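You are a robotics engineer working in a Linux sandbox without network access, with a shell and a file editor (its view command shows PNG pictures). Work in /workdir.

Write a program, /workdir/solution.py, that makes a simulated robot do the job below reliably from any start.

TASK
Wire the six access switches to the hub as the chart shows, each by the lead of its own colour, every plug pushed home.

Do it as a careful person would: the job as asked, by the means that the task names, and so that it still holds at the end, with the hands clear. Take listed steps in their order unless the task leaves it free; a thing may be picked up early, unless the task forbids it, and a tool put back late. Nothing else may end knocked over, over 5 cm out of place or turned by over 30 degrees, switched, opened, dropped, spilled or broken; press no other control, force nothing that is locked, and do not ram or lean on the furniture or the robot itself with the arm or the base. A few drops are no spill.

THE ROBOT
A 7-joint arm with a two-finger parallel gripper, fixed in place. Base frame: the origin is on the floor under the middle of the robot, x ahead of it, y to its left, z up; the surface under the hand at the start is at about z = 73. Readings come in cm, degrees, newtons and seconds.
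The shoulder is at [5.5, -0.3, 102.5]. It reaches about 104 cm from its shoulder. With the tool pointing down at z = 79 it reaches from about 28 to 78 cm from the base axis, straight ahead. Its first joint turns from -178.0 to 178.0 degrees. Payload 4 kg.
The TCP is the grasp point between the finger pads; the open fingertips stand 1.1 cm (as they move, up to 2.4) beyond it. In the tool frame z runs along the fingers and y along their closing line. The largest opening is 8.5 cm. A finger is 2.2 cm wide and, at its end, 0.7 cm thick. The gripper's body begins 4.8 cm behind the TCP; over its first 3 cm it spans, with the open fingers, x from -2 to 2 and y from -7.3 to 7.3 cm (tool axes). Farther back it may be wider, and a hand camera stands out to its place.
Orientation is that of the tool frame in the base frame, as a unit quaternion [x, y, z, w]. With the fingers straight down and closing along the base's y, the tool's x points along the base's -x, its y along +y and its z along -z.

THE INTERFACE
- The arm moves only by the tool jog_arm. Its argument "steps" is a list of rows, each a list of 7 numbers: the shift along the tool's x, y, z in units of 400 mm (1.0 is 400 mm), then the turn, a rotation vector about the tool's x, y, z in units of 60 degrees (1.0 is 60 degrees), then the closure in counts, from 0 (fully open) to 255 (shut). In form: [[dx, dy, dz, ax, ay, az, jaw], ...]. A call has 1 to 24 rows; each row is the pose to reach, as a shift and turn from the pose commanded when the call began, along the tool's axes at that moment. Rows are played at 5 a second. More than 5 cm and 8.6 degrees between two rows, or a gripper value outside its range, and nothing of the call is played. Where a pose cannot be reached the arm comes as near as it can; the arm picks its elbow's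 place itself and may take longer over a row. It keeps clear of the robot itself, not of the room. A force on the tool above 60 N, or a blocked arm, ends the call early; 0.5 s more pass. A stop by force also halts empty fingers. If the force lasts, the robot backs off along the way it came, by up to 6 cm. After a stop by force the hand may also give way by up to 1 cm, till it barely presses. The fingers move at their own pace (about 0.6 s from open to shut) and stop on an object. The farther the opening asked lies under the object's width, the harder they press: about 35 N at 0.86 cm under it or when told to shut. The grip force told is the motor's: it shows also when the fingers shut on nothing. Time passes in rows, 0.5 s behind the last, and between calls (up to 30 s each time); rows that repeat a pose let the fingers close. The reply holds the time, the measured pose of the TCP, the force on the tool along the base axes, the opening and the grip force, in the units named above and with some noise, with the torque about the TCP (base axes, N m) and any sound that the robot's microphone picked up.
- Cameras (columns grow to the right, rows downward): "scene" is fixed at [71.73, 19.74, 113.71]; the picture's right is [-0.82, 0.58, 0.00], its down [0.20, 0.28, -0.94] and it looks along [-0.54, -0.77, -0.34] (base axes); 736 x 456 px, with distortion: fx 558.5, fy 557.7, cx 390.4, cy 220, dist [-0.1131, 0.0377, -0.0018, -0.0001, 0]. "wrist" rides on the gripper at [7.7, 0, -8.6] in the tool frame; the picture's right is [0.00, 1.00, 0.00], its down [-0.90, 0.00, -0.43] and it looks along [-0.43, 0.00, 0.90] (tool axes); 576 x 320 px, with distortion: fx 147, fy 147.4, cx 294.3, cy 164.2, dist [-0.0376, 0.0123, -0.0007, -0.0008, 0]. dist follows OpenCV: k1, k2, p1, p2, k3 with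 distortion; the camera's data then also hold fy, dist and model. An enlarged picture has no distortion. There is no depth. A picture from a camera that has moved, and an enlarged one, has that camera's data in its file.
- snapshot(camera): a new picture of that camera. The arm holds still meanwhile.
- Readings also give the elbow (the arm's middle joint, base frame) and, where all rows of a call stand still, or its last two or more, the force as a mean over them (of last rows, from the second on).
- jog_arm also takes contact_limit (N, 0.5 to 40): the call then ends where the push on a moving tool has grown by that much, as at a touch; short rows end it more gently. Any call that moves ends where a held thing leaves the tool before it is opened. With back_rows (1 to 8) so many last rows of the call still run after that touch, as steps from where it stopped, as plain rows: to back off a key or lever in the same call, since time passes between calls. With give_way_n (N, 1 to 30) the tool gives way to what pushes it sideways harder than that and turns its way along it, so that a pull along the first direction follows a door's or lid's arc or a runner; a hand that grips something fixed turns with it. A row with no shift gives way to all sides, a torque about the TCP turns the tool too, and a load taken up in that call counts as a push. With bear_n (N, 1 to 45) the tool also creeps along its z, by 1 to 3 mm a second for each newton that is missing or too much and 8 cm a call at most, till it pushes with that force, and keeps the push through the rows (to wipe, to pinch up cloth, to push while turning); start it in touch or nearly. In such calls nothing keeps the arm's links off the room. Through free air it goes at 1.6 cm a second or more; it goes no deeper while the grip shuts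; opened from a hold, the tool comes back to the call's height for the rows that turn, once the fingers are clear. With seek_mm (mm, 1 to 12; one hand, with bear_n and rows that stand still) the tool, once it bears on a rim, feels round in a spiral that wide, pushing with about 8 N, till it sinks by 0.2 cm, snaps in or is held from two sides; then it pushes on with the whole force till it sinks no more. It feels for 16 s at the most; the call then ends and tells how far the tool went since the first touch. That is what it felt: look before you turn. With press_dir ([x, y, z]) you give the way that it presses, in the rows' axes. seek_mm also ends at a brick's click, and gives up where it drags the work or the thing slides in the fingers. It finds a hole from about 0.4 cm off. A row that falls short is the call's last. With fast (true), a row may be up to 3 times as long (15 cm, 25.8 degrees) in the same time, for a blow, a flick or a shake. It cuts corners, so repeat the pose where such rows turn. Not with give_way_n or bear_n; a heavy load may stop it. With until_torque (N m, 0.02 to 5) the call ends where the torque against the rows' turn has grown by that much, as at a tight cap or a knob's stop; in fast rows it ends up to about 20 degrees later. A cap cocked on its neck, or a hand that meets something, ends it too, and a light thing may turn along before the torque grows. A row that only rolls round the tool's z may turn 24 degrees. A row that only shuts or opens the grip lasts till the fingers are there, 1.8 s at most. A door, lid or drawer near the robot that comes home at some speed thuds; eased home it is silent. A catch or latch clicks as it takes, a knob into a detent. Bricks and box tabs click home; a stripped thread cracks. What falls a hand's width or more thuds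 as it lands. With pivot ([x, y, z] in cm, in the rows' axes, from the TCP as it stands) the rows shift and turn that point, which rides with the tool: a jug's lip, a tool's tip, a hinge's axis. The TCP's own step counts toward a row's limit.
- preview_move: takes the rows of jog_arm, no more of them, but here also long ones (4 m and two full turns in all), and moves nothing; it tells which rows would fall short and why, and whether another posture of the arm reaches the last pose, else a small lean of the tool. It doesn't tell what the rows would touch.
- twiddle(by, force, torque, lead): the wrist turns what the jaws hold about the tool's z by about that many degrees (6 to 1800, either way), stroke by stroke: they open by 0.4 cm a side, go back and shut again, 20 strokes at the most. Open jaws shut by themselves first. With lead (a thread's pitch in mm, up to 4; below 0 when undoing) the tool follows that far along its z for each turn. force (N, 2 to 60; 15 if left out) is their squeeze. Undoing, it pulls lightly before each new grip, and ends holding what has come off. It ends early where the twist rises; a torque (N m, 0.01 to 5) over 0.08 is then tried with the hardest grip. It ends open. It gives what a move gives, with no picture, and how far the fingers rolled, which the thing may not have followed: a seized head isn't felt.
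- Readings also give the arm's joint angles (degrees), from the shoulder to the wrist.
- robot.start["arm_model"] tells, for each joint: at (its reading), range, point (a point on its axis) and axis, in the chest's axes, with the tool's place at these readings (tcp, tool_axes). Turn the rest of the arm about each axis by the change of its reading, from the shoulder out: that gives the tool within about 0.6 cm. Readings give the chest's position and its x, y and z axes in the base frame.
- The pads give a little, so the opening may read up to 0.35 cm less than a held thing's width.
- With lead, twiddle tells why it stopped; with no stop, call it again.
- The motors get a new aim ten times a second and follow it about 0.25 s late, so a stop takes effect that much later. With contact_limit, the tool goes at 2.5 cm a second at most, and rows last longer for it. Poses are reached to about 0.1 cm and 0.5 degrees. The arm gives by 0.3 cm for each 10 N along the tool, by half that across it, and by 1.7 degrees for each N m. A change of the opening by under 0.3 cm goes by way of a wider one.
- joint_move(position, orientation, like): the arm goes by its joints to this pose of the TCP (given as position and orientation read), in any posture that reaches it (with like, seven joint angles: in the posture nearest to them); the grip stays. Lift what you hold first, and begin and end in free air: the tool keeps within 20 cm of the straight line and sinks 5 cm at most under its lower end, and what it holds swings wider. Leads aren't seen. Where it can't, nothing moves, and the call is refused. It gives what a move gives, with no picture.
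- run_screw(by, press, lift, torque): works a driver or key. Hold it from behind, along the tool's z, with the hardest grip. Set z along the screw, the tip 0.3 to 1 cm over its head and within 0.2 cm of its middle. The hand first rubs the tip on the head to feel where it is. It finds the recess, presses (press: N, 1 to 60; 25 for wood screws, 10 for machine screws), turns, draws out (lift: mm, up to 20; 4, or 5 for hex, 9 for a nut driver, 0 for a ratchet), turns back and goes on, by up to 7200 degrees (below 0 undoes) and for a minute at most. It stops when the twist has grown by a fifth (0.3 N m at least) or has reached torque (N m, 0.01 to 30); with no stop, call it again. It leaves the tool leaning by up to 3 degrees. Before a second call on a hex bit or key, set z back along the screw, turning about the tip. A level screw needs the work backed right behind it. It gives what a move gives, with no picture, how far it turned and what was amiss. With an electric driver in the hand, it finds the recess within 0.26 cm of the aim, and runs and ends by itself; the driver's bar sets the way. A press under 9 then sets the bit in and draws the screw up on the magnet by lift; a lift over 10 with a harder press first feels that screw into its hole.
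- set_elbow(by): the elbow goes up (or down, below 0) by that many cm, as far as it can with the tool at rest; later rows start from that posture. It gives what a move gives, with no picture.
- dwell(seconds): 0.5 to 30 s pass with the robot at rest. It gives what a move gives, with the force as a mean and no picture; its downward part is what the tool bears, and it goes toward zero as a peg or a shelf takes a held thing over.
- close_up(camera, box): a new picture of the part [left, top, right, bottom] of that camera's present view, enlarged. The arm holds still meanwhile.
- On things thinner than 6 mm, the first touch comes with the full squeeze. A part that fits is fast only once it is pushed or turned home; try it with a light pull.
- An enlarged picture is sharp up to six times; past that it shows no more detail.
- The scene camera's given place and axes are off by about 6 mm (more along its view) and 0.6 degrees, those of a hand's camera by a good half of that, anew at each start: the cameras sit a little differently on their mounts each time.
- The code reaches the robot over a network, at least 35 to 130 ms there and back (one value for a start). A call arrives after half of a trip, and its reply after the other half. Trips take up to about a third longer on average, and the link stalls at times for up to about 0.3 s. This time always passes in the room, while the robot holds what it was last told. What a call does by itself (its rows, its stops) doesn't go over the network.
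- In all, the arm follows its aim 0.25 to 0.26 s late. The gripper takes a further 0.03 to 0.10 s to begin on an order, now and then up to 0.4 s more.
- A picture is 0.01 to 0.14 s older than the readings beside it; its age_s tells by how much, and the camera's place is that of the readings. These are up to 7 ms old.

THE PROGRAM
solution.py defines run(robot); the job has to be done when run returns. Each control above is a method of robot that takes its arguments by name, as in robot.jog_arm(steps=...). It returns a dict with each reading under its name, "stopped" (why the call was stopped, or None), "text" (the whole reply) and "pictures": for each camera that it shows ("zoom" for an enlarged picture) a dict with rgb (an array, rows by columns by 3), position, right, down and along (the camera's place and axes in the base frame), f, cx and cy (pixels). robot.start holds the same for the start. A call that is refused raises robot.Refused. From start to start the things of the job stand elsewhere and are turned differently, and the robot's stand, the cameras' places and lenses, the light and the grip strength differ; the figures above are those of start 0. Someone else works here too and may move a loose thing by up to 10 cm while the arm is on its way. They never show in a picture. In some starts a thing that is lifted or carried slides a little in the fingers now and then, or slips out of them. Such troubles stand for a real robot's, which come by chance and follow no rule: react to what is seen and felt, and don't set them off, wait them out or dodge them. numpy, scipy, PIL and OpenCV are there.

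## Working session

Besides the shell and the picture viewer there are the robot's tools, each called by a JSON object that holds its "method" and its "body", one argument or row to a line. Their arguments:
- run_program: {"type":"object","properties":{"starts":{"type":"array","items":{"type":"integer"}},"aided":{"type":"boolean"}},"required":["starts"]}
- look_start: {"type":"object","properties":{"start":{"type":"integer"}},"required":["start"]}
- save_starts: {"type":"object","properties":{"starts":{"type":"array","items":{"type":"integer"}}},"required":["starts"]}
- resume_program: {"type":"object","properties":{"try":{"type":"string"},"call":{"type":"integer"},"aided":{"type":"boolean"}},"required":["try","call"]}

Start 0 reads:
clock: 0.0
position: [29.68, -40.22, 102.54]
orientation: [0.0, 1.0, 0.0, 0.0]
contact_force: [-0.6, -0.6, -0.4]
torque: [0.01, -0.02, 0.01]
grip_width: 8.51
grasp_force: 0.1
joint angles: [-59.6, 22.7, 0.1, 81.7, 0.0, 75.6, -120.2]
elbow: [13.68, -13.97, 141.2]
chest position: [-0.0, -0.01, 102.48]
chest axes: [[1.0, 0.0004, 0.0], [-0.0004, 1.0, 0.0], [0.0, 0.0, 1.0]]
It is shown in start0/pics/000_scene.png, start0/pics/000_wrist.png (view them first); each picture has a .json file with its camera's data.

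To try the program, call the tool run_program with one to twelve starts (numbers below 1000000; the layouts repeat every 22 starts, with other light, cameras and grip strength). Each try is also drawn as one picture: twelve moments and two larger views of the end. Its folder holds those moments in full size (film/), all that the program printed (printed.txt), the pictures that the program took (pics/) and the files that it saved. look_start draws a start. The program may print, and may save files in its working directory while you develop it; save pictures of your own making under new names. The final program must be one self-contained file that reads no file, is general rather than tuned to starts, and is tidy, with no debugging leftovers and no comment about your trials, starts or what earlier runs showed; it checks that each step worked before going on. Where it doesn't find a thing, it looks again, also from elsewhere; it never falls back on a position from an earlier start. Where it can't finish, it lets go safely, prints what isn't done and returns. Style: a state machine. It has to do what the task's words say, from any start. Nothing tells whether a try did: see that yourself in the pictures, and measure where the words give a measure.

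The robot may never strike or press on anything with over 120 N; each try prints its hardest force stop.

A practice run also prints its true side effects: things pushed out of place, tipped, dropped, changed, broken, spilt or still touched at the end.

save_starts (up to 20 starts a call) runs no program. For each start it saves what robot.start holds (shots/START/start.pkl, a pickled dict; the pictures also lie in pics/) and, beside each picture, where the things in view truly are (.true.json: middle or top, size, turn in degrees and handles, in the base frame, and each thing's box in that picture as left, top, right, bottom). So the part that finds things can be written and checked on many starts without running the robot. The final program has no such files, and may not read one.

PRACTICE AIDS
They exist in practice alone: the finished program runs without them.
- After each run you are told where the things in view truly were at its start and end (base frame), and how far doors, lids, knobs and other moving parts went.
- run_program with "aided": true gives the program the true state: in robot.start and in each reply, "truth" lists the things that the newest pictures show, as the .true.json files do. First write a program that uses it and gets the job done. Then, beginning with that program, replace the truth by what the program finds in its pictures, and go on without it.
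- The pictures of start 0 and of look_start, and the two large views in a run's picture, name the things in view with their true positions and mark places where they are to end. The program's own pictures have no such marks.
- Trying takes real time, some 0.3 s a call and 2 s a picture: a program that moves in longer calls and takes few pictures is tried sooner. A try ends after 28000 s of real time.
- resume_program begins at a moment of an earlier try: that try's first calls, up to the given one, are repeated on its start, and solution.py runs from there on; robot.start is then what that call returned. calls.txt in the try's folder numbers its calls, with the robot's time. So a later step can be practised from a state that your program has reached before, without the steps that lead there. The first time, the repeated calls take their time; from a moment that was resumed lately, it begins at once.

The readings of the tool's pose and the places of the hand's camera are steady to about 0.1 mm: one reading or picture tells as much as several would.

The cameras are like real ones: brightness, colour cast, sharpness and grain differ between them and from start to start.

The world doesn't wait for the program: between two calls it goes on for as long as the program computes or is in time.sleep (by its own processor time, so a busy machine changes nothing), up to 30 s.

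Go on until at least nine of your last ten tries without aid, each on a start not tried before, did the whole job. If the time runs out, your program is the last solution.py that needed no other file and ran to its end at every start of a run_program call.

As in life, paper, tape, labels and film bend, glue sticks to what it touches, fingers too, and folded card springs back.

```bash
cd /workdir; ls -laR . | head -50; cat start0/pics/*.json; nproc; free -g; python3 -c "import cv2, scipy, numpy, sys; print(cv2.__version__, scipy.__version__, numpy.__version__, sys.version)"
```

```text
.:
total 16
drwxr-xr-x  4 agent agent 4096 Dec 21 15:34 .
drwxr-xr-x 22 root  root  4096 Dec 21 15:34 ..
drwxr-xr-x  2 agent agent 4096 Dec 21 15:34 pics
drwxr-xr-x  3 agent agent 4096 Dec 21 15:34 start0

./pics:
total 8
drwxr-xr-x 2 agent agent 4096 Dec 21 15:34 .
drwxr-xr-x 4 agent agent 4096 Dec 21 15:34 ..

./start0:
total 12
drwxr-xr-x 3 agent agent 4096 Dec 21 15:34 .
drwxr-xr-x 4 agent agent 4096 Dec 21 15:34 ..
drwxr-xr-x 2 agent agent 4096 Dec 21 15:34 pics

./start0/pics:
total 716
drwxr-xr-x 2 agent agent   4096 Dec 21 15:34 .
drwxr-xr-x 3 agent agent   4096 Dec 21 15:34 ..
-rw-r--r-- 1 agent agent    274 Jan  1  1970 000_scene.json
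-rw-r--r-- 1 agent agent 442908 Jan  1  1970 000_scene.png
-rw-r--r-- 1 agent agent    270 Jan  1  1970 000_wrist.json
-rw-r--r-- 1 agent agent 268770 Jan  1  1970 000_wrist.png
{"position": [71.73, 19.74, 113.71], "right": [-0.8176, 0.5758, 0.0], "down": [0.198, 0.2812, -0.939], "along": [-0.5407, -0.7677, -0.3439], "f": 558.5, "cx": 390.4, "cy": 220.0, "fy": 557.7, "dist": [-0.1131, 0.0377, -0.0018, -0.0001, 0], "model": "radial", "age_s": 0.025}{"position": [21.95, -40.26, 111.12], "right": [0.0004, 1.0, 0.0003], "down": [0.9028, -0.0005, 0.43], "along": [0.43, 0.0001, -0.9028], "f": 147.0, "cx": 294.3, "cy": 164.2, "fy": 147.4, "dist": [-0.0376, 0.0123, -0.0007, -0.0008, 0], "model": "radial", "age_s": 0.032}2
               total        used        free      shared  buff/cache   available
Mem:               3           0           3           0           0           3
Swap:              0           0           0
4.12.0 1.16.1 2.3.5 3.13.15 (main, Aug  5 2026, 12:25:43) [GCC 15.3.0]
```

View /workdir/start0/pics/000_scene.png

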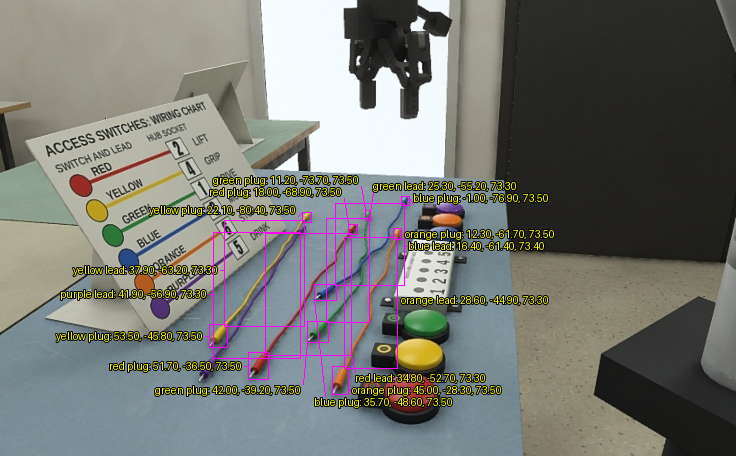

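View /workdir/start0/pics/000_wrist.png

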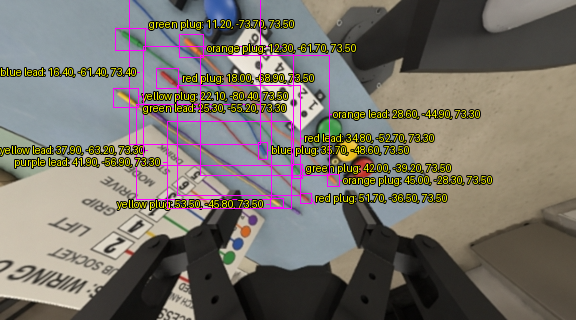

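{"method": "save_starts", "body": {
  "starts": [0,1,2,3,4,5,6,7,8,9,10,11]
}}

```text
shots/0: start.pkl, pics/000_scene.true.json, pics/000_wrist.true.json
shots/1: start.pkl, pics/000_scene.true.json, pics/000_wrist.true.json
shots/2: start.pkl, pics/000_scene.true.json, pics/000_wrist.true.json
shots/3: start.pkl, pics/000_scene.true.json, pics/000_wrist.true.json
shots/4: start.pkl, pics/000_scene.true.json, pics/000_wrist.true.json
shots/5: start.pkl, pics/000_scene.true.json, pics/000_wrist.true.json
shots/6: start.pkl, pics/000_scene.true.json, pics/000_wrist.true.json
shots/7: start.pkl, pics/000_scene.true.json, pics/000_wrist.true.json
shots/8: start.pkl, pics/000_scene.true.json, pics/000_wrist.true.json
shots/9: start.pkl, pics/000_scene.true.json, pics/000_wrist.true.json
shots/10: start.pkl, pics/000_scene.true.json, pics/000_wrist.true.json
shots/11: start.pkl, pics/000_scene.true.json, pics/000_wrist.true.json
```

{"method": "look_start", "body": {
  "start": 1
}}

```text
clock: 0.0
position: [35.18, -29.61, 108.21]
orientation: [0.0, 1.0, 0.0, 0.0]
contact_force: [1.0, 0.3, 0.6]
torque: [-0.04, -0.03, 0.02]
grip_width: 8.51
grasp_force: 0.0
joint angles: [-43.8, 14.3, 2.4, 83.2, -0.6, 82.5, -133.8]
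elbow: [13.32, -7.67, 143.36]
chest position: [0.01, 0.01, 102.48]
chest axes: [[1.0, 0.0, 0.0], [0.0, 1.0, 0.0], [0.0, 0.0, 1.0]]
pictures: runs/002_start1/pics/000_scene.png, runs/002_start1/pics/000_wrist.png
```

```bash
cd /workdir; ls -R shots/0 runs; cat shots/0/pics/000_scene.true.json; echo; cat shots/0/pics/000_wrist.true.json; python3 -c "
import pickle
s=pickle.load(open('shots/0/start.pkl','rb'))
for k,v in s.items():
    if k=='pictures':
        for c,p in v.items():
            print(c,{kk:(vv.shape if kk=='rgb' else vv) for kk,vv in p.items()})
    else: print(k,':',v)
"
```

```text
runs:
002_start1

runs/002_start1:
pics

runs/002_start1/pics:
000_scene.json
000_scene.png
000_wrist.json
000_wrist.png

shots/0:
pics
start.pkl

shots/0/pics:
000_scene.json
000_scene.png
000_scene.true.json
000_wrist.json
000_wrist.png
000_wrist.true.json
{"time_s": 0.0, "things": [{"name": "red lead", "centre": [34.8, -52.7, 73.3], "corners": [[50.0, -38.1, 73.5], [50.0, -38.1, 73.5], [19.7, -67.2, 73.5], [19.7, -67.2, 73.5]], "top_z": 73.6, "box": [265, 233, 351, 355]}, {"name": "red plug", "centre": [51.7, -36.5, 73.5], "size": [1.1, 1.1, 5.1], "yaw": 94.0, "tilt": 90, "foot_top_z": [73.0, 74.1], "box": [248, 352, 268, 379]}, {"name": "red plug", "centre": [18.0, -68.9, 73.5], "size": [1.1, 1.1, 5.1], "yaw": 115.0, "tilt": 90, "foot_top_z": [73.0, 74.1], "box": [348, 224, 357, 234]}, {"name": "yellow lead", "centre": [37.9, -63.2, 73.3], "corners": [[51.9, -47.6, 73.5], [51.9, -47.6, 73.5], [23.8, -78.8, 73.5], [23.8, -78.8, 73.5]], "top_z": 73.6, "box": [224, 220, 304, 326]}, {"name": "yellow plug", "centre": [53.5, -45.8, 73.5], "size": [1.1, 1.1, 5.1], "yaw": -42.0, "tilt": 90, "foot_top_z": [72.9, 74.2], "box": [209, 324, 227, 347]}, {"name": "yellow plug", "centre":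 [22.1, -80.4, 73.5], "size": [1.1, 1.1, 5.1], "yaw": 135.0, "tilt": 90, "foot_top_z": [72.9, 74.2], "box": [302, 212, 311, 222]}, {"name": "green lead", "centre": [25.3, -55.2, 73.3], "corners": [[40.0, -40.5, 73.5], [40.0, -40.5, 73.5], [12.6, -71.8, 73.5], [12.6, -71.8, 73.5]], "top_z": 73.6, "box": [326, 218, 369, 322]}, {"name": "green plug", "centre": [42.0, -39.2, 73.5], "size": [1.1, 1.1, 5.1], "yaw": -53.0, "tilt": 90, "foot_top_z": [73.0, 74.1], "box": [307, 321, 328, 342]}, {"name": "green plug", "centre": [11.2, -73.7, 73.5], "size": [1.1, 1.1, 5.1], "yaw": 102.0, "tilt": 90, "foot_top_z": [73.0, 74.1], "box": [365, 210, 370, 220]}, {"name": "blue lead", "centre": [16.4, -61.4, 73.4], "corners": [[33.5, -49.5, 73.5], [0.7, -75.3, 73.5], [0.7, -75.3, 73.5], [33.5, -49.5, 73.5]], "top_z": 73.6, "box": [335, 203, 404, 285]}, {"name": "blue plug", "centre": [35.7, -48.6, 73.5], "size": [1.1, 1.1, 5.1], "yaw": -66.0, "tilt": 90, "foot_top_z": [72.9, 74.2], "box": [314, 284, 336, 300]}, {"name": "blue plug", "centre": [-1.0, -76.9, 73.5], "size": [1.1, 1.1, 5.1], "yaw": 133.0, "tilt": 90, "foot_top_z": [72.9, 74.2], "box": [401, 196, 409, 205]}, {"name": "orange lead", "centre": [28.6, -44.9, 73.3], "corners": [[43.3, -29.9, 73.5], [43.3, -29.9, 73.5], [13.9, -60.0, 73.5], [13.9, -60.0, 73.5]], "top_z": 73.6, "box": [344, 237, 397, 368]}, {"name": "orange plug", "centre": [45.0, -28.3, 73.5], "size": [1.1, 1.1, 5.1], "yaw": 58.0, "tilt": 90, "foot_top_z": [73.0, 74.1], "box": [332, 366, 348, 394]}, {"name": "orange plug", "centre": [12.3, -61.7, 73.5], "size": [1.1, 1.1, 5.1], "yaw": 126.0, "tilt": 90, "foot_top_z": [73.0, 74.1], "box": [393, 228, 401, 239]}, {"name": "purple lead", "centre": [41.9, -56.9, 73.3], "corners": [[55.6, -41.0, 73.5], [55.6, -41.0, 73.5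], [27.9, -72.6, 73.5], [27.9, -72.6, 73.5]], "top_z": 73.6, "box": [213, 232, 300, 358]}]}
{"time_s": 0.0, "things": [{"name": "red lead", "centre": [34.8, -52.7, 73.3], "corners": [[50.0, -38.1, 73.5], [50.0, -38.1, 73.5], [19.7, -67.2, 73.5], [19.7, -67.2, 73.5]], "top_z": 73.6, "box": [177, 85, 300, 195]}, {"name": "red plug", "centre": [51.7, -36.5, 73.5], "size": [1.1, 1.1, 5.1], "yaw": 94.0, "tilt": 90, "foot_top_z": [73.0, 74.1], "box": [300, 193, 311, 203]}, {"name": "red plug", "centre": [18.0, -68.9, 73.5], "size": [1.1, 1.1, 5.1], "yaw": 115.0, "tilt": 90, "foot_top_z": [73.0, 74.1], "box": [156, 68, 178, 88]}, {"name": "yellow lead", "centre": [37.9, -63.2, 73.3], "corners": [[51.9, -47.6, 73.5], [51.9, -47.6, 73.5], [23.8, -78.8, 73.5], [23.8, -78.8, 73.5]], "top_z": 73.6, "box": [136, 104, 271, 199]}, {"name": "yellow plug", "centre": [53.5, -45.8, 73.5], "size": [1.1, 1.1, 5.1], "yaw": -42.0, "tilt": 90, "foot_top_z": [72.9, 74.2], "box": [270, 198, 283, 207]}, {"name": "yellow plug", "centre": [22.1, -80.4, 73.5], "size": [1.1, 1.1, 5.1], "yaw": 135.0, "tilt": 90, "foot_top_z": [72.9, 74.2], "box": [113, 88, 138, 107]}, {"name": "green lead", "centre": [25.3, -55.2, 73.3], "corners": [[40.0, -40.5, 73.5], [40.0, -40.5, 73.5], [12.6, -71.8, 73.5], [12.6, -71.8, 73.5]], "top_z": 73.6, "box": [143, 46, 293, 165]}, {"name": "green plug", "centre": [42.0, -39.2, 73.5], "size": [1.1, 1.1, 5.1], "yaw": -53.0, "tilt": 90, "foot_top_z": [73.0, 74.1], "box": [292, 164, 302, 178]}, {"name": "green plug", "centre": [11.2, -73.7, 73.5], "size": [1.1, 1.1, 5.1], "yaw": 102.0, "tilt": 90, "foot_top_z": [73.0, 74.1], "box": [115, 28, 145, 50]}, {"name": "blue lead", "centre": [16.4, -61.4, 73.4], "corners": [[33.5, -49.5, 73.5], [0.7, -75.3, 73.5], [0.7, -75.3, 73.5], [33.5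, -49.5, 73.5]], "top_z": 73.6, "box": [129, -3, 260, 144]}, {"name": "blue plug", "centre": [35.7, -48.6, 73.5], "size": [1.1, 1.1, 5.1], "yaw": -66.0, "tilt": 90, "foot_top_z": [72.9, 74.2], "box": [258, 142, 267, 159]}, {"name": "blue plug", "centre": [-1.0, -76.9, 73.5], "size": [1.1, 1.1, 5.1], "yaw": 133.0, "tilt": 90, "foot_top_z": [72.9, 74.2]}, {"name": "orange lead", "centre": [28.6, -44.9, 73.3], "corners": [[43.3, -29.9, 73.5], [43.3, -29.9, 73.5], [13.9, -60.0, 73.5], [13.9, -60.0, 73.5]], "top_z": 73.6, "box": [200, 55, 329, 175]}, {"name": "orange plug", "centre": [45.0, -28.3, 73.5], "size": [1.1, 1.1, 5.1], "yaw": 58.0, "tilt": 90, "foot_top_z": [73.0, 74.1], "box": [327, 174, 339, 186]}, {"name": "orange plug", "centre": [12.3, -61.7, 73.5], "size": [1.1, 1.1, 5.1], "yaw": 126.0, "tilt": 90, "foot_top_z": [73.0, 74.1], "box": [179, 34, 203, 57]}, {"name": "purple lead", "centre": [41.9, -56.9, 73.3], "corners": [[55.6, -41.0, 73.5], [55.6, -41.0, 73.5], [27.9, -72.6, 73.5], [27.9, -72.6, 73.5]], "top_z": 73.6, "box": [167, 121, 291, 208]}]}stopped : None
text : clock: 0.0
position: [29.68, -40.22, 102.54]
orientation: [0.0, 1.0, 0.0, 0.0]
contact_force: [-0.6, -0.6, -0.4]
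torque: [0.01, -0.02, 0.01]
grip_width: 8.51
grasp_force: 0.1
joint angles: [-59.6, 22.7, 0.1, 81.7, 0.0, 75.6, -120.2]
elbow: [13.68, -13.97, 141.2]
chest position: [-0.0, -0.01, 102.48]
chest axes: [[1.0, 0.0004, 0.0], [-0.0004, 1.0, 0.0], [0.0, 0.0, 1.0]]
clock : 0.0
position : [29.68, -40.22, 102.54]
orientation : [0.0, 1.0, 0.0, 0.0]
contact_force : [-0.6, -0.6, -0.4]
torque : [0.01, -0.02, 0.01]
grip_width : 8.51
grasp_force : 0.1
joint angles : [-59.6, 22.7, 0.1, 81.7, 0.0, 75.6, -120.2]
elbow : [13.68, -13.97, 141.2]
chest position : [-0.0, -0.01, 102.48]
chest axes : [[1.0, 0.0004, 0.0], [-0.0004, 1.0, 0.0], [0.0, 0.0, 1.0]]
scene {'position': array([ 71.73,  19.74, 113.71]), 'right': array([-0.8176,  0.5758,  0.    ]), 'down': array([ 0.198 ,  0.2812, -0.939 ]), 'along': array([-0.5407, -0.7677, -0.3439]), 'f': 558.5, 'cx': 390.4, 'cy': 220.0, 'fy': 557.7, 'dist': array([-1.131e-01,  3.770e-02, -1.800e-03, -1.000e-04,  0.000e+00]), 'model': 'radial', 'age_s': 0.025, 'rgb': (456, 736, 3)}
wrist {'position': array([ 21.95, -40.26, 111.12]), 'right': array([4.e-04, 1.e+00, 3.e-04]), 'down': array([ 9.028e-01, -5.000e-04,  4.300e-01]), 'along': array([ 4.300e-01,  1.000e-04, -9.028e-01]), 'f': 147.0, 'cx': 294.3, 'cy': 164.2, 'fy': 147.4, 'dist': array([-0.0376,  0.0123, -0.0007, -0.0008,  0.    ]), 'model': 'radial', 'age_s': 0.032, 'rgb': (320, 576, 3)}
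arm_model : {'at': [-59.64, 22.71, 0.09, 81.66, -0.04, 75.63, -120.24], 'range': [[-175.0, 175.0], [-126.0, 126.0], [-175.0, 175.0], [2.0, 145.0], [-175.0, 175.0], [-117.0, 117.0], [-175.0, 175.0]], 'point': [[6.0, 0.0, -12.84], [5.54, -0.27, 0.0], [9.09, -7.6, 19.41], [13.74, -14.29, 38.81], [24.47, -31.41, 33.64], [29.66, -40.26, 31.01], [29.68, -40.25, 14.27]], 'axis': [[0.0, 0.0, 1.0], [0.8629, 0.5054, 0.0], [-0.1951, 0.3331, -0.9225], [0.8636, 0.5041, -0.0006], [-0.4882, 0.8367, 0.2481], [0.8637, 0.504, 0.0001], [-0.0001, 0.0001, 1.0]], 'slides': [False, False, False, False, False, False, False], 'tcp': [29.68, -40.25, 0.06], 'tool_axes': [[-1.0, -0.0004, -0.0001], [-0.0004, 1.0, -0.0001], [0.0001, -0.0001, -1.0]]}
```

View /workdir/runs/002_start1/pics/000_scene.png

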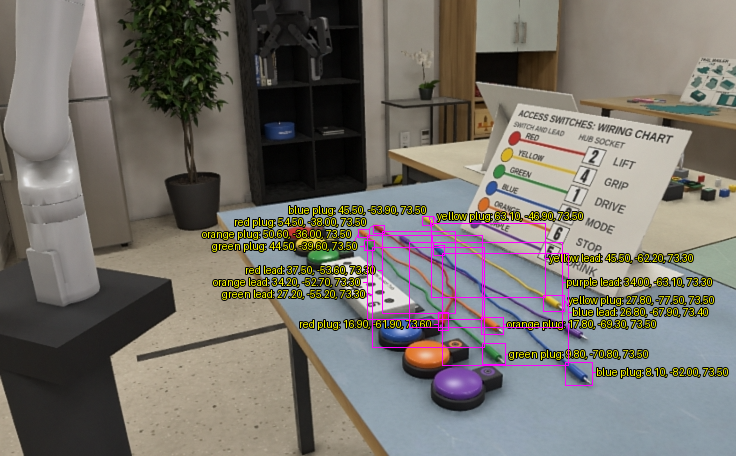

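```bash
cd /workdir; mkdir -p v; python3 -c "
import pickle, numpy as np, cv2
ims=[];ws=[]
for i in range(12):
    s=pickle.load(open(f'shots/{i}/start.pkl','rb'))
    ims.append(s['pictures']['scene']['rgb']); ws.append(s['pictures']['wrist']['rgb'])
    print(i,s['position'],s['orientation'],s['joint angles'],s['pictures']['scene']['position'],s['pictures']['scene']['f'],s['pictures']['wrist']['f'],s['pictures']['scene']['rgb'].shape,s['pictures']['wrist']['rgb'].shape, s['chest position'])
for k in range(2):
    m=np.vstack([np.hstack(ims[6*k+2*j:6*k+2*j+2]) for j in range(3)])
    cv2.imwrite(f'v/sc{k}.png',m[:,:,::-1])
m=np.vstack([np.hstack(ws[3*j:3*j+3]) for j in range(4)])
cv2.imwrite('v/wr.png',m[:,:,::-1])
"
```

```text
0 [29.68, -40.22, 102.54] [0.0, 1.0, 0.0, 0.0] [-59.6, 22.7, 0.1, 81.7, 0.0, 75.6, -120.2] [ 71.73  19.74 113.71] 558.5 147.0 (456, 736, 3) (320, 576, 3) [-0.0, -0.01, 102.48]
1 [35.18, -29.61, 108.21] [0.0, 1.0, 0.0, 0.0] [-43.8, 14.3, 2.4, 83.2, -0.6, 82.5, -133.8] [-58.58 -80.22 115.37] 583.2 147.0 (456, 736, 3) (320, 576, 3) [0.01, 0.01, 102.48]
2 [21.73, -40.53, 108.15] [-0.001, 1.0, 0.0, 0.0] [-57.0, 16.9, 16.8, 80.2, -4.9, 83.5, -106.3] [ 32.72  30.94 105.58] 583.2 147.0 (456, 736, 3) (320, 576, 3) [-0.01, 0.01, 102.49]
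3 [29.32, -34.27, 101.22] [0.0, 1.0, 0.0, 0.0] [-55.7, 16.4, 0.3, 93.5, -0.1, 70.1, -124.0] [ 30.94  36.52 108.61] 583.2 147.0 (456, 736, 3) (320, 576, 3) [0.01, -0.0, 102.47]
4 [27.72, -36.7, 99.43] [0.0, 1.0, 0.0, 0.0] [-57.8, 18.7, 2.4, 93.6, -0.8, 67.7, -119.6] [ 33.56  35.07 113.23] 583.2 147.0 (456, 736, 3) (320, 576, 3) [0.0, 0.01, 102.48]
5 [36.61, -26.97, 103.98] [0.0, 1.0, 0.0, 0.0] [-33.4, 14.3, 10.6, 91.1, -2.7, 74.8, -135.6] [-14.01 -88.29 122.08] 583.2 147.0 (456, 736, 3) (320, 576, 3) [0.0, 0.0, 102.49]
6 [44.1, 1.15, 104.03] [0.001, 1.0, 0.0, 0.001] [125.1, -42.0, 81.0, 97.1, 41.4, 90.6, 133.4] [-11.69 -99.46 123.82] 583.2 147.0 (456, 736, 3) (320, 576, 3) [0.01, -0.01, 102.47]
7 [1.89, -37.57, 107.66] [-0.001, 1.0, 0.0, 0.0] [-96.5, 9.3, -0.1, 90.6, 0.0, 80.1, -83.5] [-49.19 -96.91 106.13] 583.2 147.0 (456, 736, 3) (320, 576, 3) [0.01, -0.0, 102.47]
8 [6.13, -45.56, 98.68] [-0.001, 1.0, 0.0, 0.0] [-89.6, 22.9, 0.6, 88.8, -0.2, 68.3, -89.7] [-71.02 -50.15 116.35] 583.2 147.0 (456, 736, 3) (320, 576, 3) [-0.01, 0.0, 102.47]
9 [40.82, -34.32, 99.84] [0.0, 1.0, 0.0, 0.0] [-42.8, 26.6, 3.1, 80.7, -1.4, 72.8, -134.0] [ 34.27  50.78 113.22] 562.8 147.0 (456, 736, 3) (320, 576, 3) [-0.01, 0.01, 102.47]
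10 [13.53, -43.95, 98.72] [0.0, 1.0, 0.0, 0.0] [-80.4, 21.6, 0.1, 90.7, 0.0, 67.7, -99.5] [ 65.12  38.51 112.71] 583.2 147.0 (456, 736, 3) (320, 576, 3) [-0.01, 0.01, 102.5]
11 [4.26, -43.95, 107.02] [0.0, 1.0, 0.0, 0.0] [-92.5, 17.9, -0.1, 80.5, 0.0, 81.7, -87.5] [-46.44 -63.09 119.68] 583.2 147.0 (456, 736, 3) (320, 576, 3) [-0.0, 0.0, 102.48]
```

View /workdir/v/sc0.png

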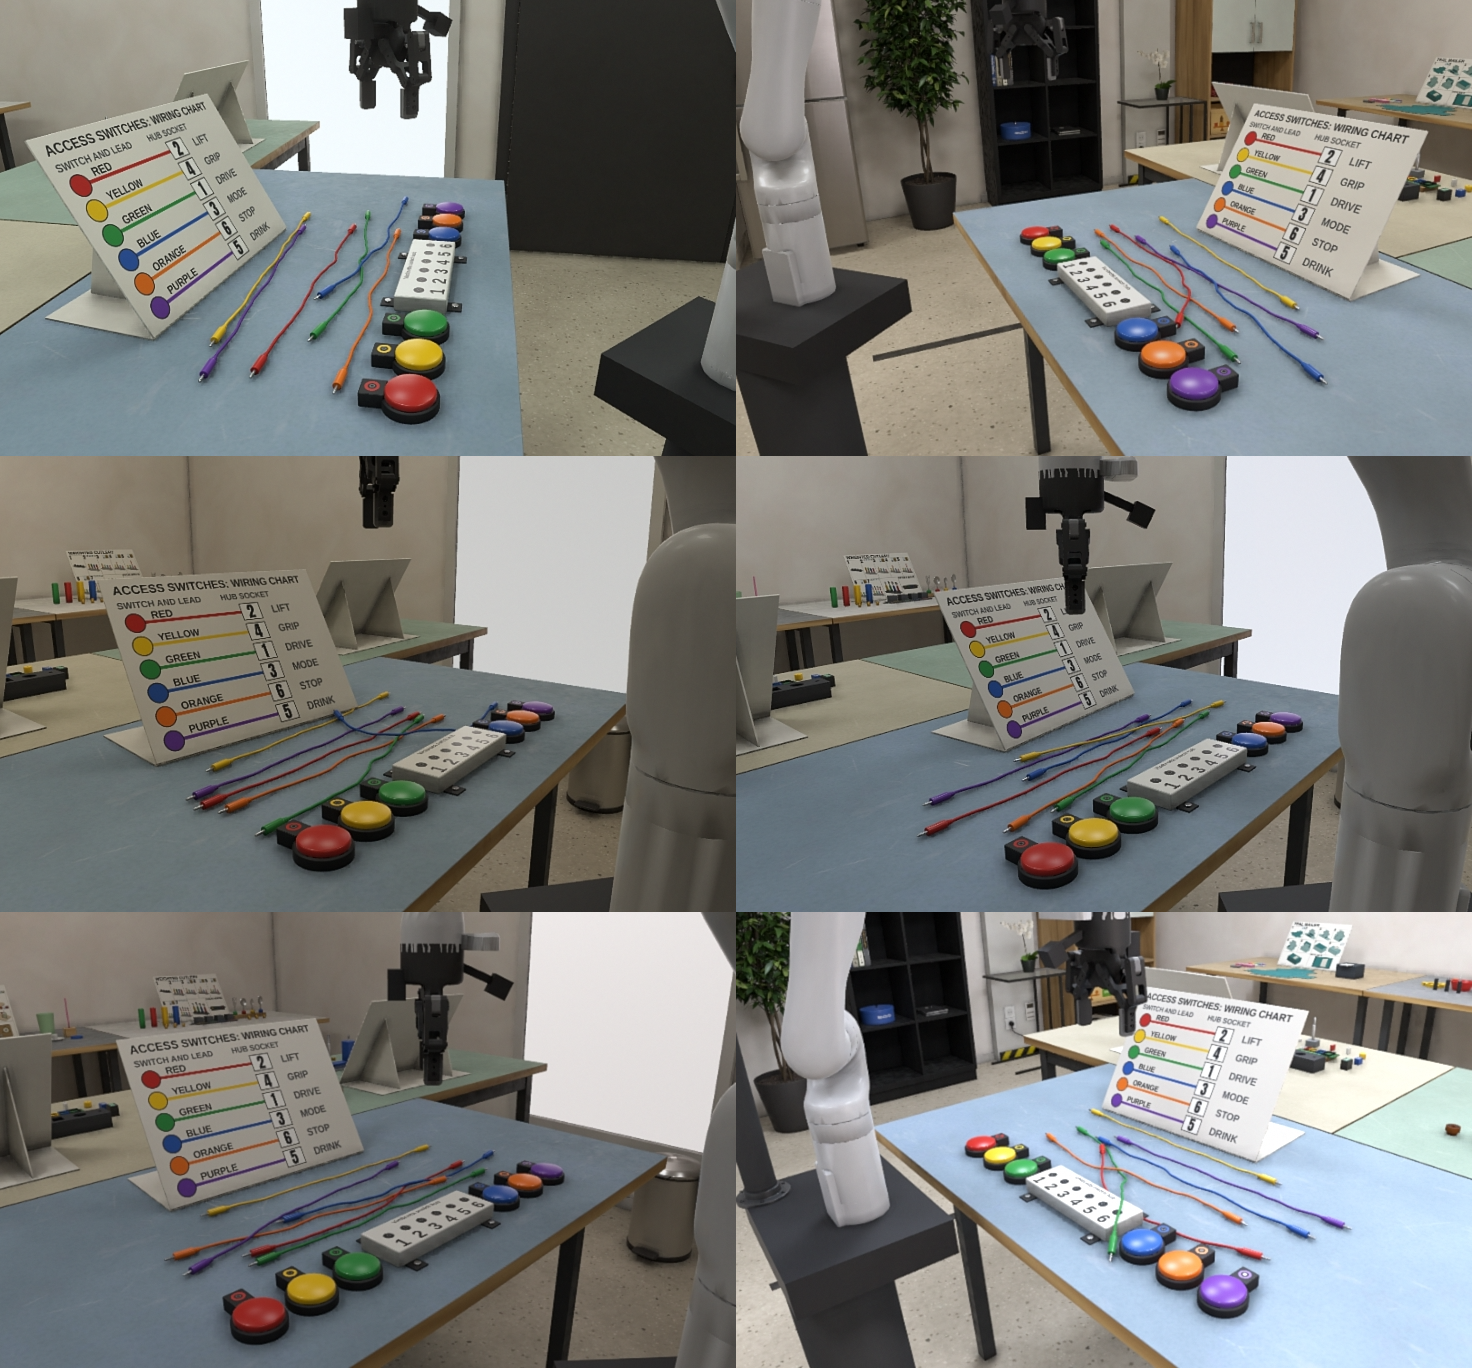

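View /workdir/v/sc1.png

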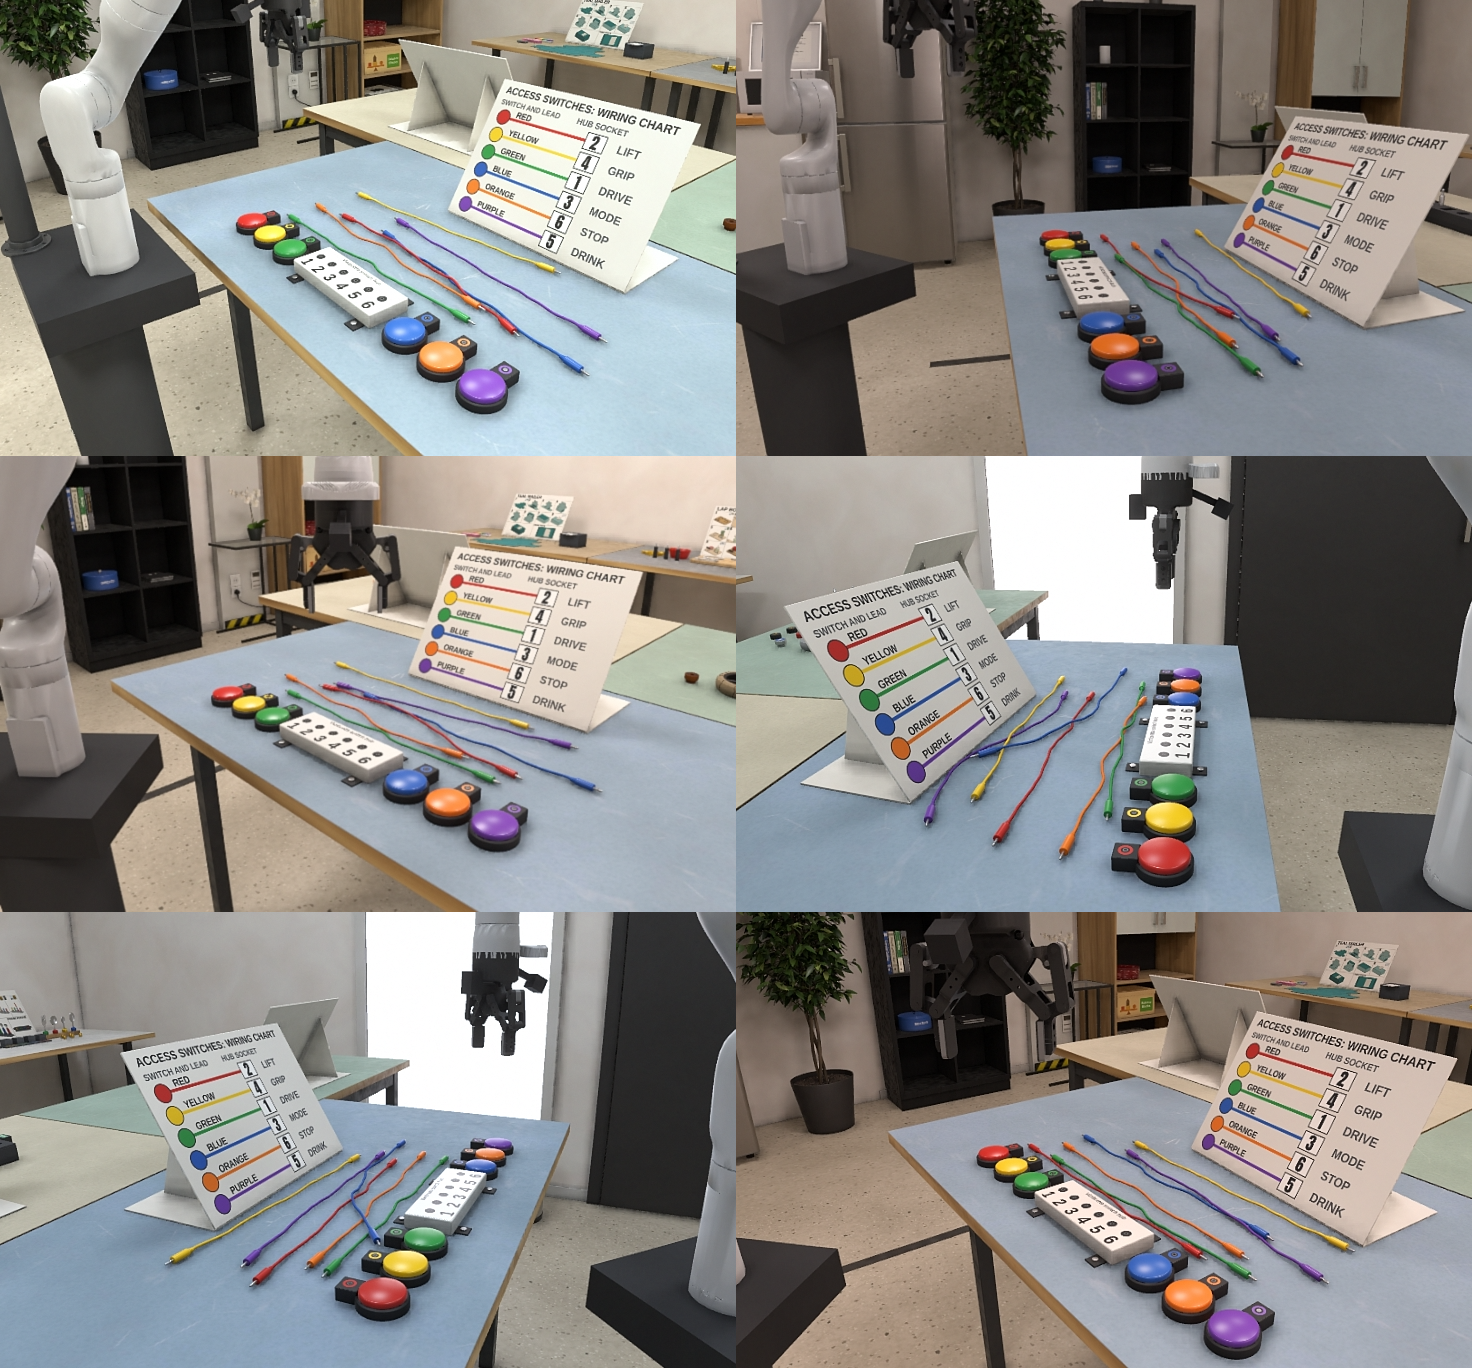

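View /workdir/v/wr.png

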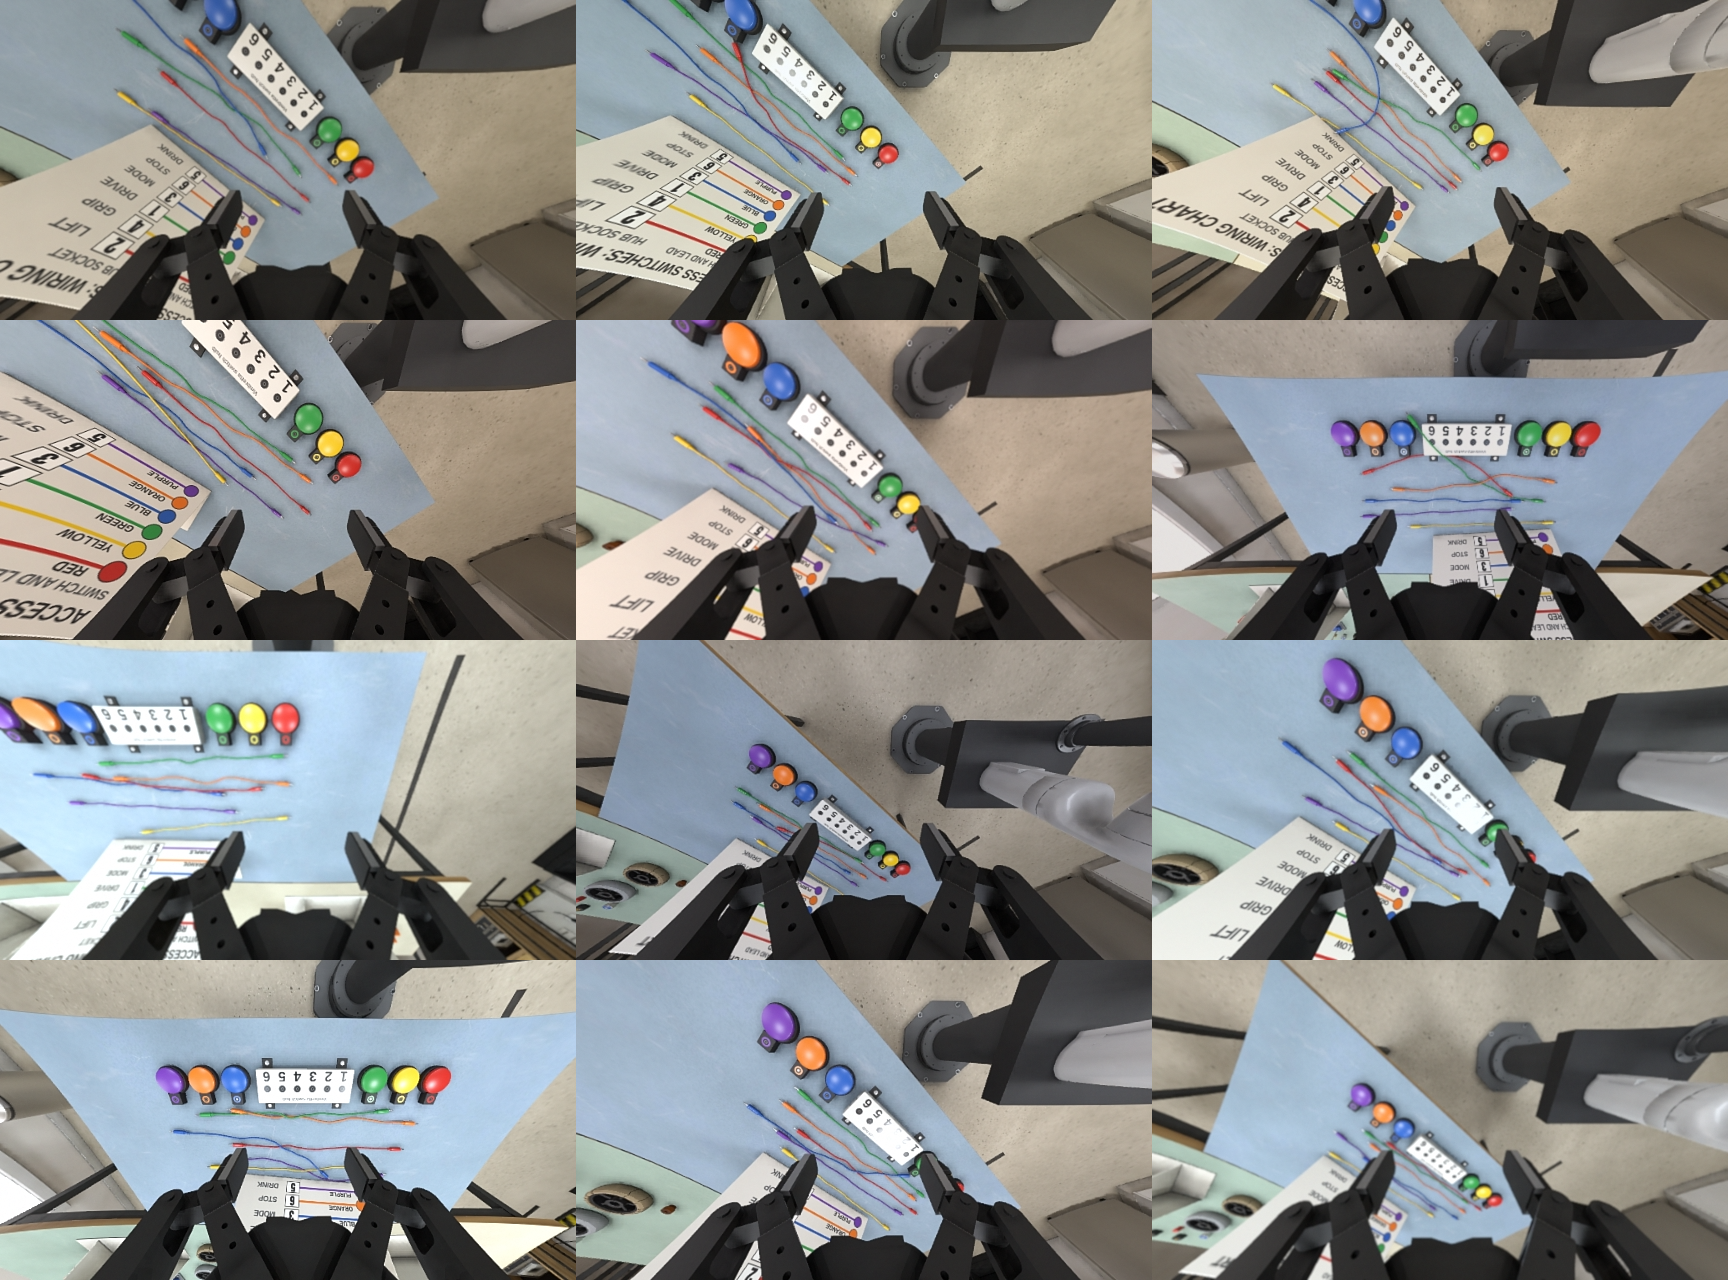

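{"method": "save_starts", "body": {
  "starts": [12,13,14,15,16,17,18,19,20,21,22,23,44,45]
}}

```text
shots/12: start.pkl, pics/000_scene.true.json, pics/000_wrist.true.json
shots/13: start.pkl, pics/000_scene.true.json, pics/000_wrist.true.json
shots/14: start.pkl, pics/000_scene.true.json, pics/000_wrist.true.json
shots/15: start.pkl, pics/000_scene.true.json, pics/000_wrist.true.json
shots/16: start.pkl, pics/000_scene.true.json, pics/000_wrist.true.json
shots/17: start.pkl, pics/000_scene.true.json, pics/000_wrist.true.json
shots/18: start.pkl, pics/000_scene.true.json, pics/000_wrist.true.json
shots/19: start.pkl, pics/000_scene.true.json, pics/000_wrist.true.json
shots/20: start.pkl, pics/000_scene.true.json, pics/000_wrist.true.json
shots/21: start.pkl, pics/000_scene.true.json, pics/000_wrist.true.json
shots/22: start.pkl, pics/000_scene.true.json, pics/000_wrist.true.json
shots/23: start.pkl, pics/000_scene.true.json, pics/000_wrist.true.json
shots/44: start.pkl, pics/000_scene.true.json, pics/000_wrist.true.json
shots/45: start.pkl, pics/000_scene.true.json, pics/000_wrist.true.json
```

```bash
cd /workdir; python3 -c "
import pickle, numpy as np, cv2
ims=[];ws=[]
for i in list(range(12,24)):
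    s=pickle.load(open(f'shots/{i}/start.pkl','rb'))
    ims.append(s['pictures']['scene']['rgb']); ws.append(s['pictures']['wrist']['rgb'])
    print(i,s['position'],s['orientation'],s['joint angles'],s['pictures']['scene']['position'],s['pictures']['scene']['f'],s['pictures']['wrist']['f'],s['pictures']['scene']['rgb'].shape,s['pictures']['wrist']['rgb'].shape, s['chest position'])
for k in range(2):
    m=np.vstack([np.hstack(ims[6*k+2*j:6*k+2*j+2]) for j in range(3)])
    cv2.imwrite(f'v/sc{k}.png',m[:,:,::-1])
m=np.vstack([np.hstack(ws[3*j:3*j+3]) for j in range(4)])
cv2.imwrite('v/wr.png',m[:,:,::-1])
"
```

```text
12 [51.24, -0.33, 100.5] [0.0, 1.0, 0.0, 0.0] [-41.6, 43.2, -78.5, 85.7, 42.3, 85.3, 143.0] [  4.25  51.8  118.39] 583.2 147.0 (456, 736, 3) (320, 576, 3) [-0.0, 0.01, 102.48]
13 [32.13, -34.67, 106.17] [0.0, 1.0, 0.0, 0.0] [-53.3, 17.2, -0.1, 82.9, 0.0, 79.8, -126.8] [-49.77 -83.56 111.45] 583.2 147.0 (456, 736, 3) (320, 576, 3) [-0.0, 0.0, 102.48]
14 [18.83, -41.96, 105.78] [0.0, 1.0, 0.0, 0.0] [-72.7, 17.9, 0.7, 82.7, -0.2, 79.4, -106.5] [-71.3  -51.39 115.21] 583.2 147.0 (456, 736, 3) (320, 576, 3) [0.01, 0.01, 102.48]
15 [38.57, -21.89, 99.27] [0.0, 1.0, 0.0, 0.0] [-13.5, 15.1, 26.3, 100.5, -7.2, 66.1, -138.0] [-65.14 -65.03 103.31] 583.2 147.0 (456, 736, 3) (320, 576, 3) [0.01, -0.0, 102.46]
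16 [45.87, -3.59, 107.86] [0.001, 1.0, 0.0, 0.001] [122.3, -43.3, 79.0, 88.1, 43.0, 98.9, 141.0] [-14.4   51.42 108.3 ] 583.2 147.0 (456, 736, 3) (320, 576, 3) [-0.01, 0.0, 102.46]
17 [44.56, -12.45, 106.21] [0.0, 1.0, 0.0, 0.0] [5.9, 14.0, 31.2, 89.0, -7.3, 79.0, -154.1] [-14.51 -79.82 120.16] 583.2 147.0 (456, 736, 3) (320, 576, 3) [0.0, 0.01, 102.48]
18 [53.56, -9.22, 98.32] [0.0, 1.0, 0.0, 0.0] [13.5, 29.8, 39.5, 84.4, -19.3, 72.7, -152.0] [-19.64 -83.92 112.69] 583.2 147.0 (456, 736, 3) (320, 576, 3) [-0.0, 0.0, 102.48]
19 [2.5, -45.91, 102.11] [0.0, 1.0, 0.0, 0.0] [-93.6, 22.0, 1.4, 83.6, -0.5, 74.5, -85.0] [-63.16 -50.17 115.08] 583.2 147.0 (456, 736, 3) (320, 576, 3) [0.03, -0.01, 102.48]
20 [51.8, -16.49, 97.72] [0.0, 1.0, 0.0, 0.0] [6.9, 31.3, 43.8, 84.8, -22.1, 72.8, -140.8] [-61.91 -46.76 115.86] 583.2 147.0 (456, 736, 3) (320, 576, 3) [-0.0, 0.0, 102.48]
21 [-4.78, -37.32, 104.95] [0.0, 1.0, 0.0, 0.0] [-106.2, 11.5, 0.2, 92.9, 0.0, 75.6, -73.7] [-58.76 -55.42 107.1 ] 583.2 147.0 (456, 736, 3) (320, 576, 3) [-0.0, -0.01, 102.47]
22 [45.22, -8.42, 108.28] [0.0, 1.0, 0.0, 0.0] [1.8, 12.3, 18.0, 86.1, -3.8, 82.2, -163.6] [ 63.78  29.97 121.27] 583.2 147.0 (456, 736, 3) (320, 576, 3) [0.0, -0.01, 102.47]
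23 [51.57, -17.13, 98.75] [-0.001, 1.0, 0.0, 0.0] [5.0, 30.3, 41.9, 83.5, -20.5, 74.0, -141.3] [-54.84 -77.04 107.71] 583.2 147.0 (456, 736, 3) (320, 576, 3) [0.01, -0.01, 102.49]
```

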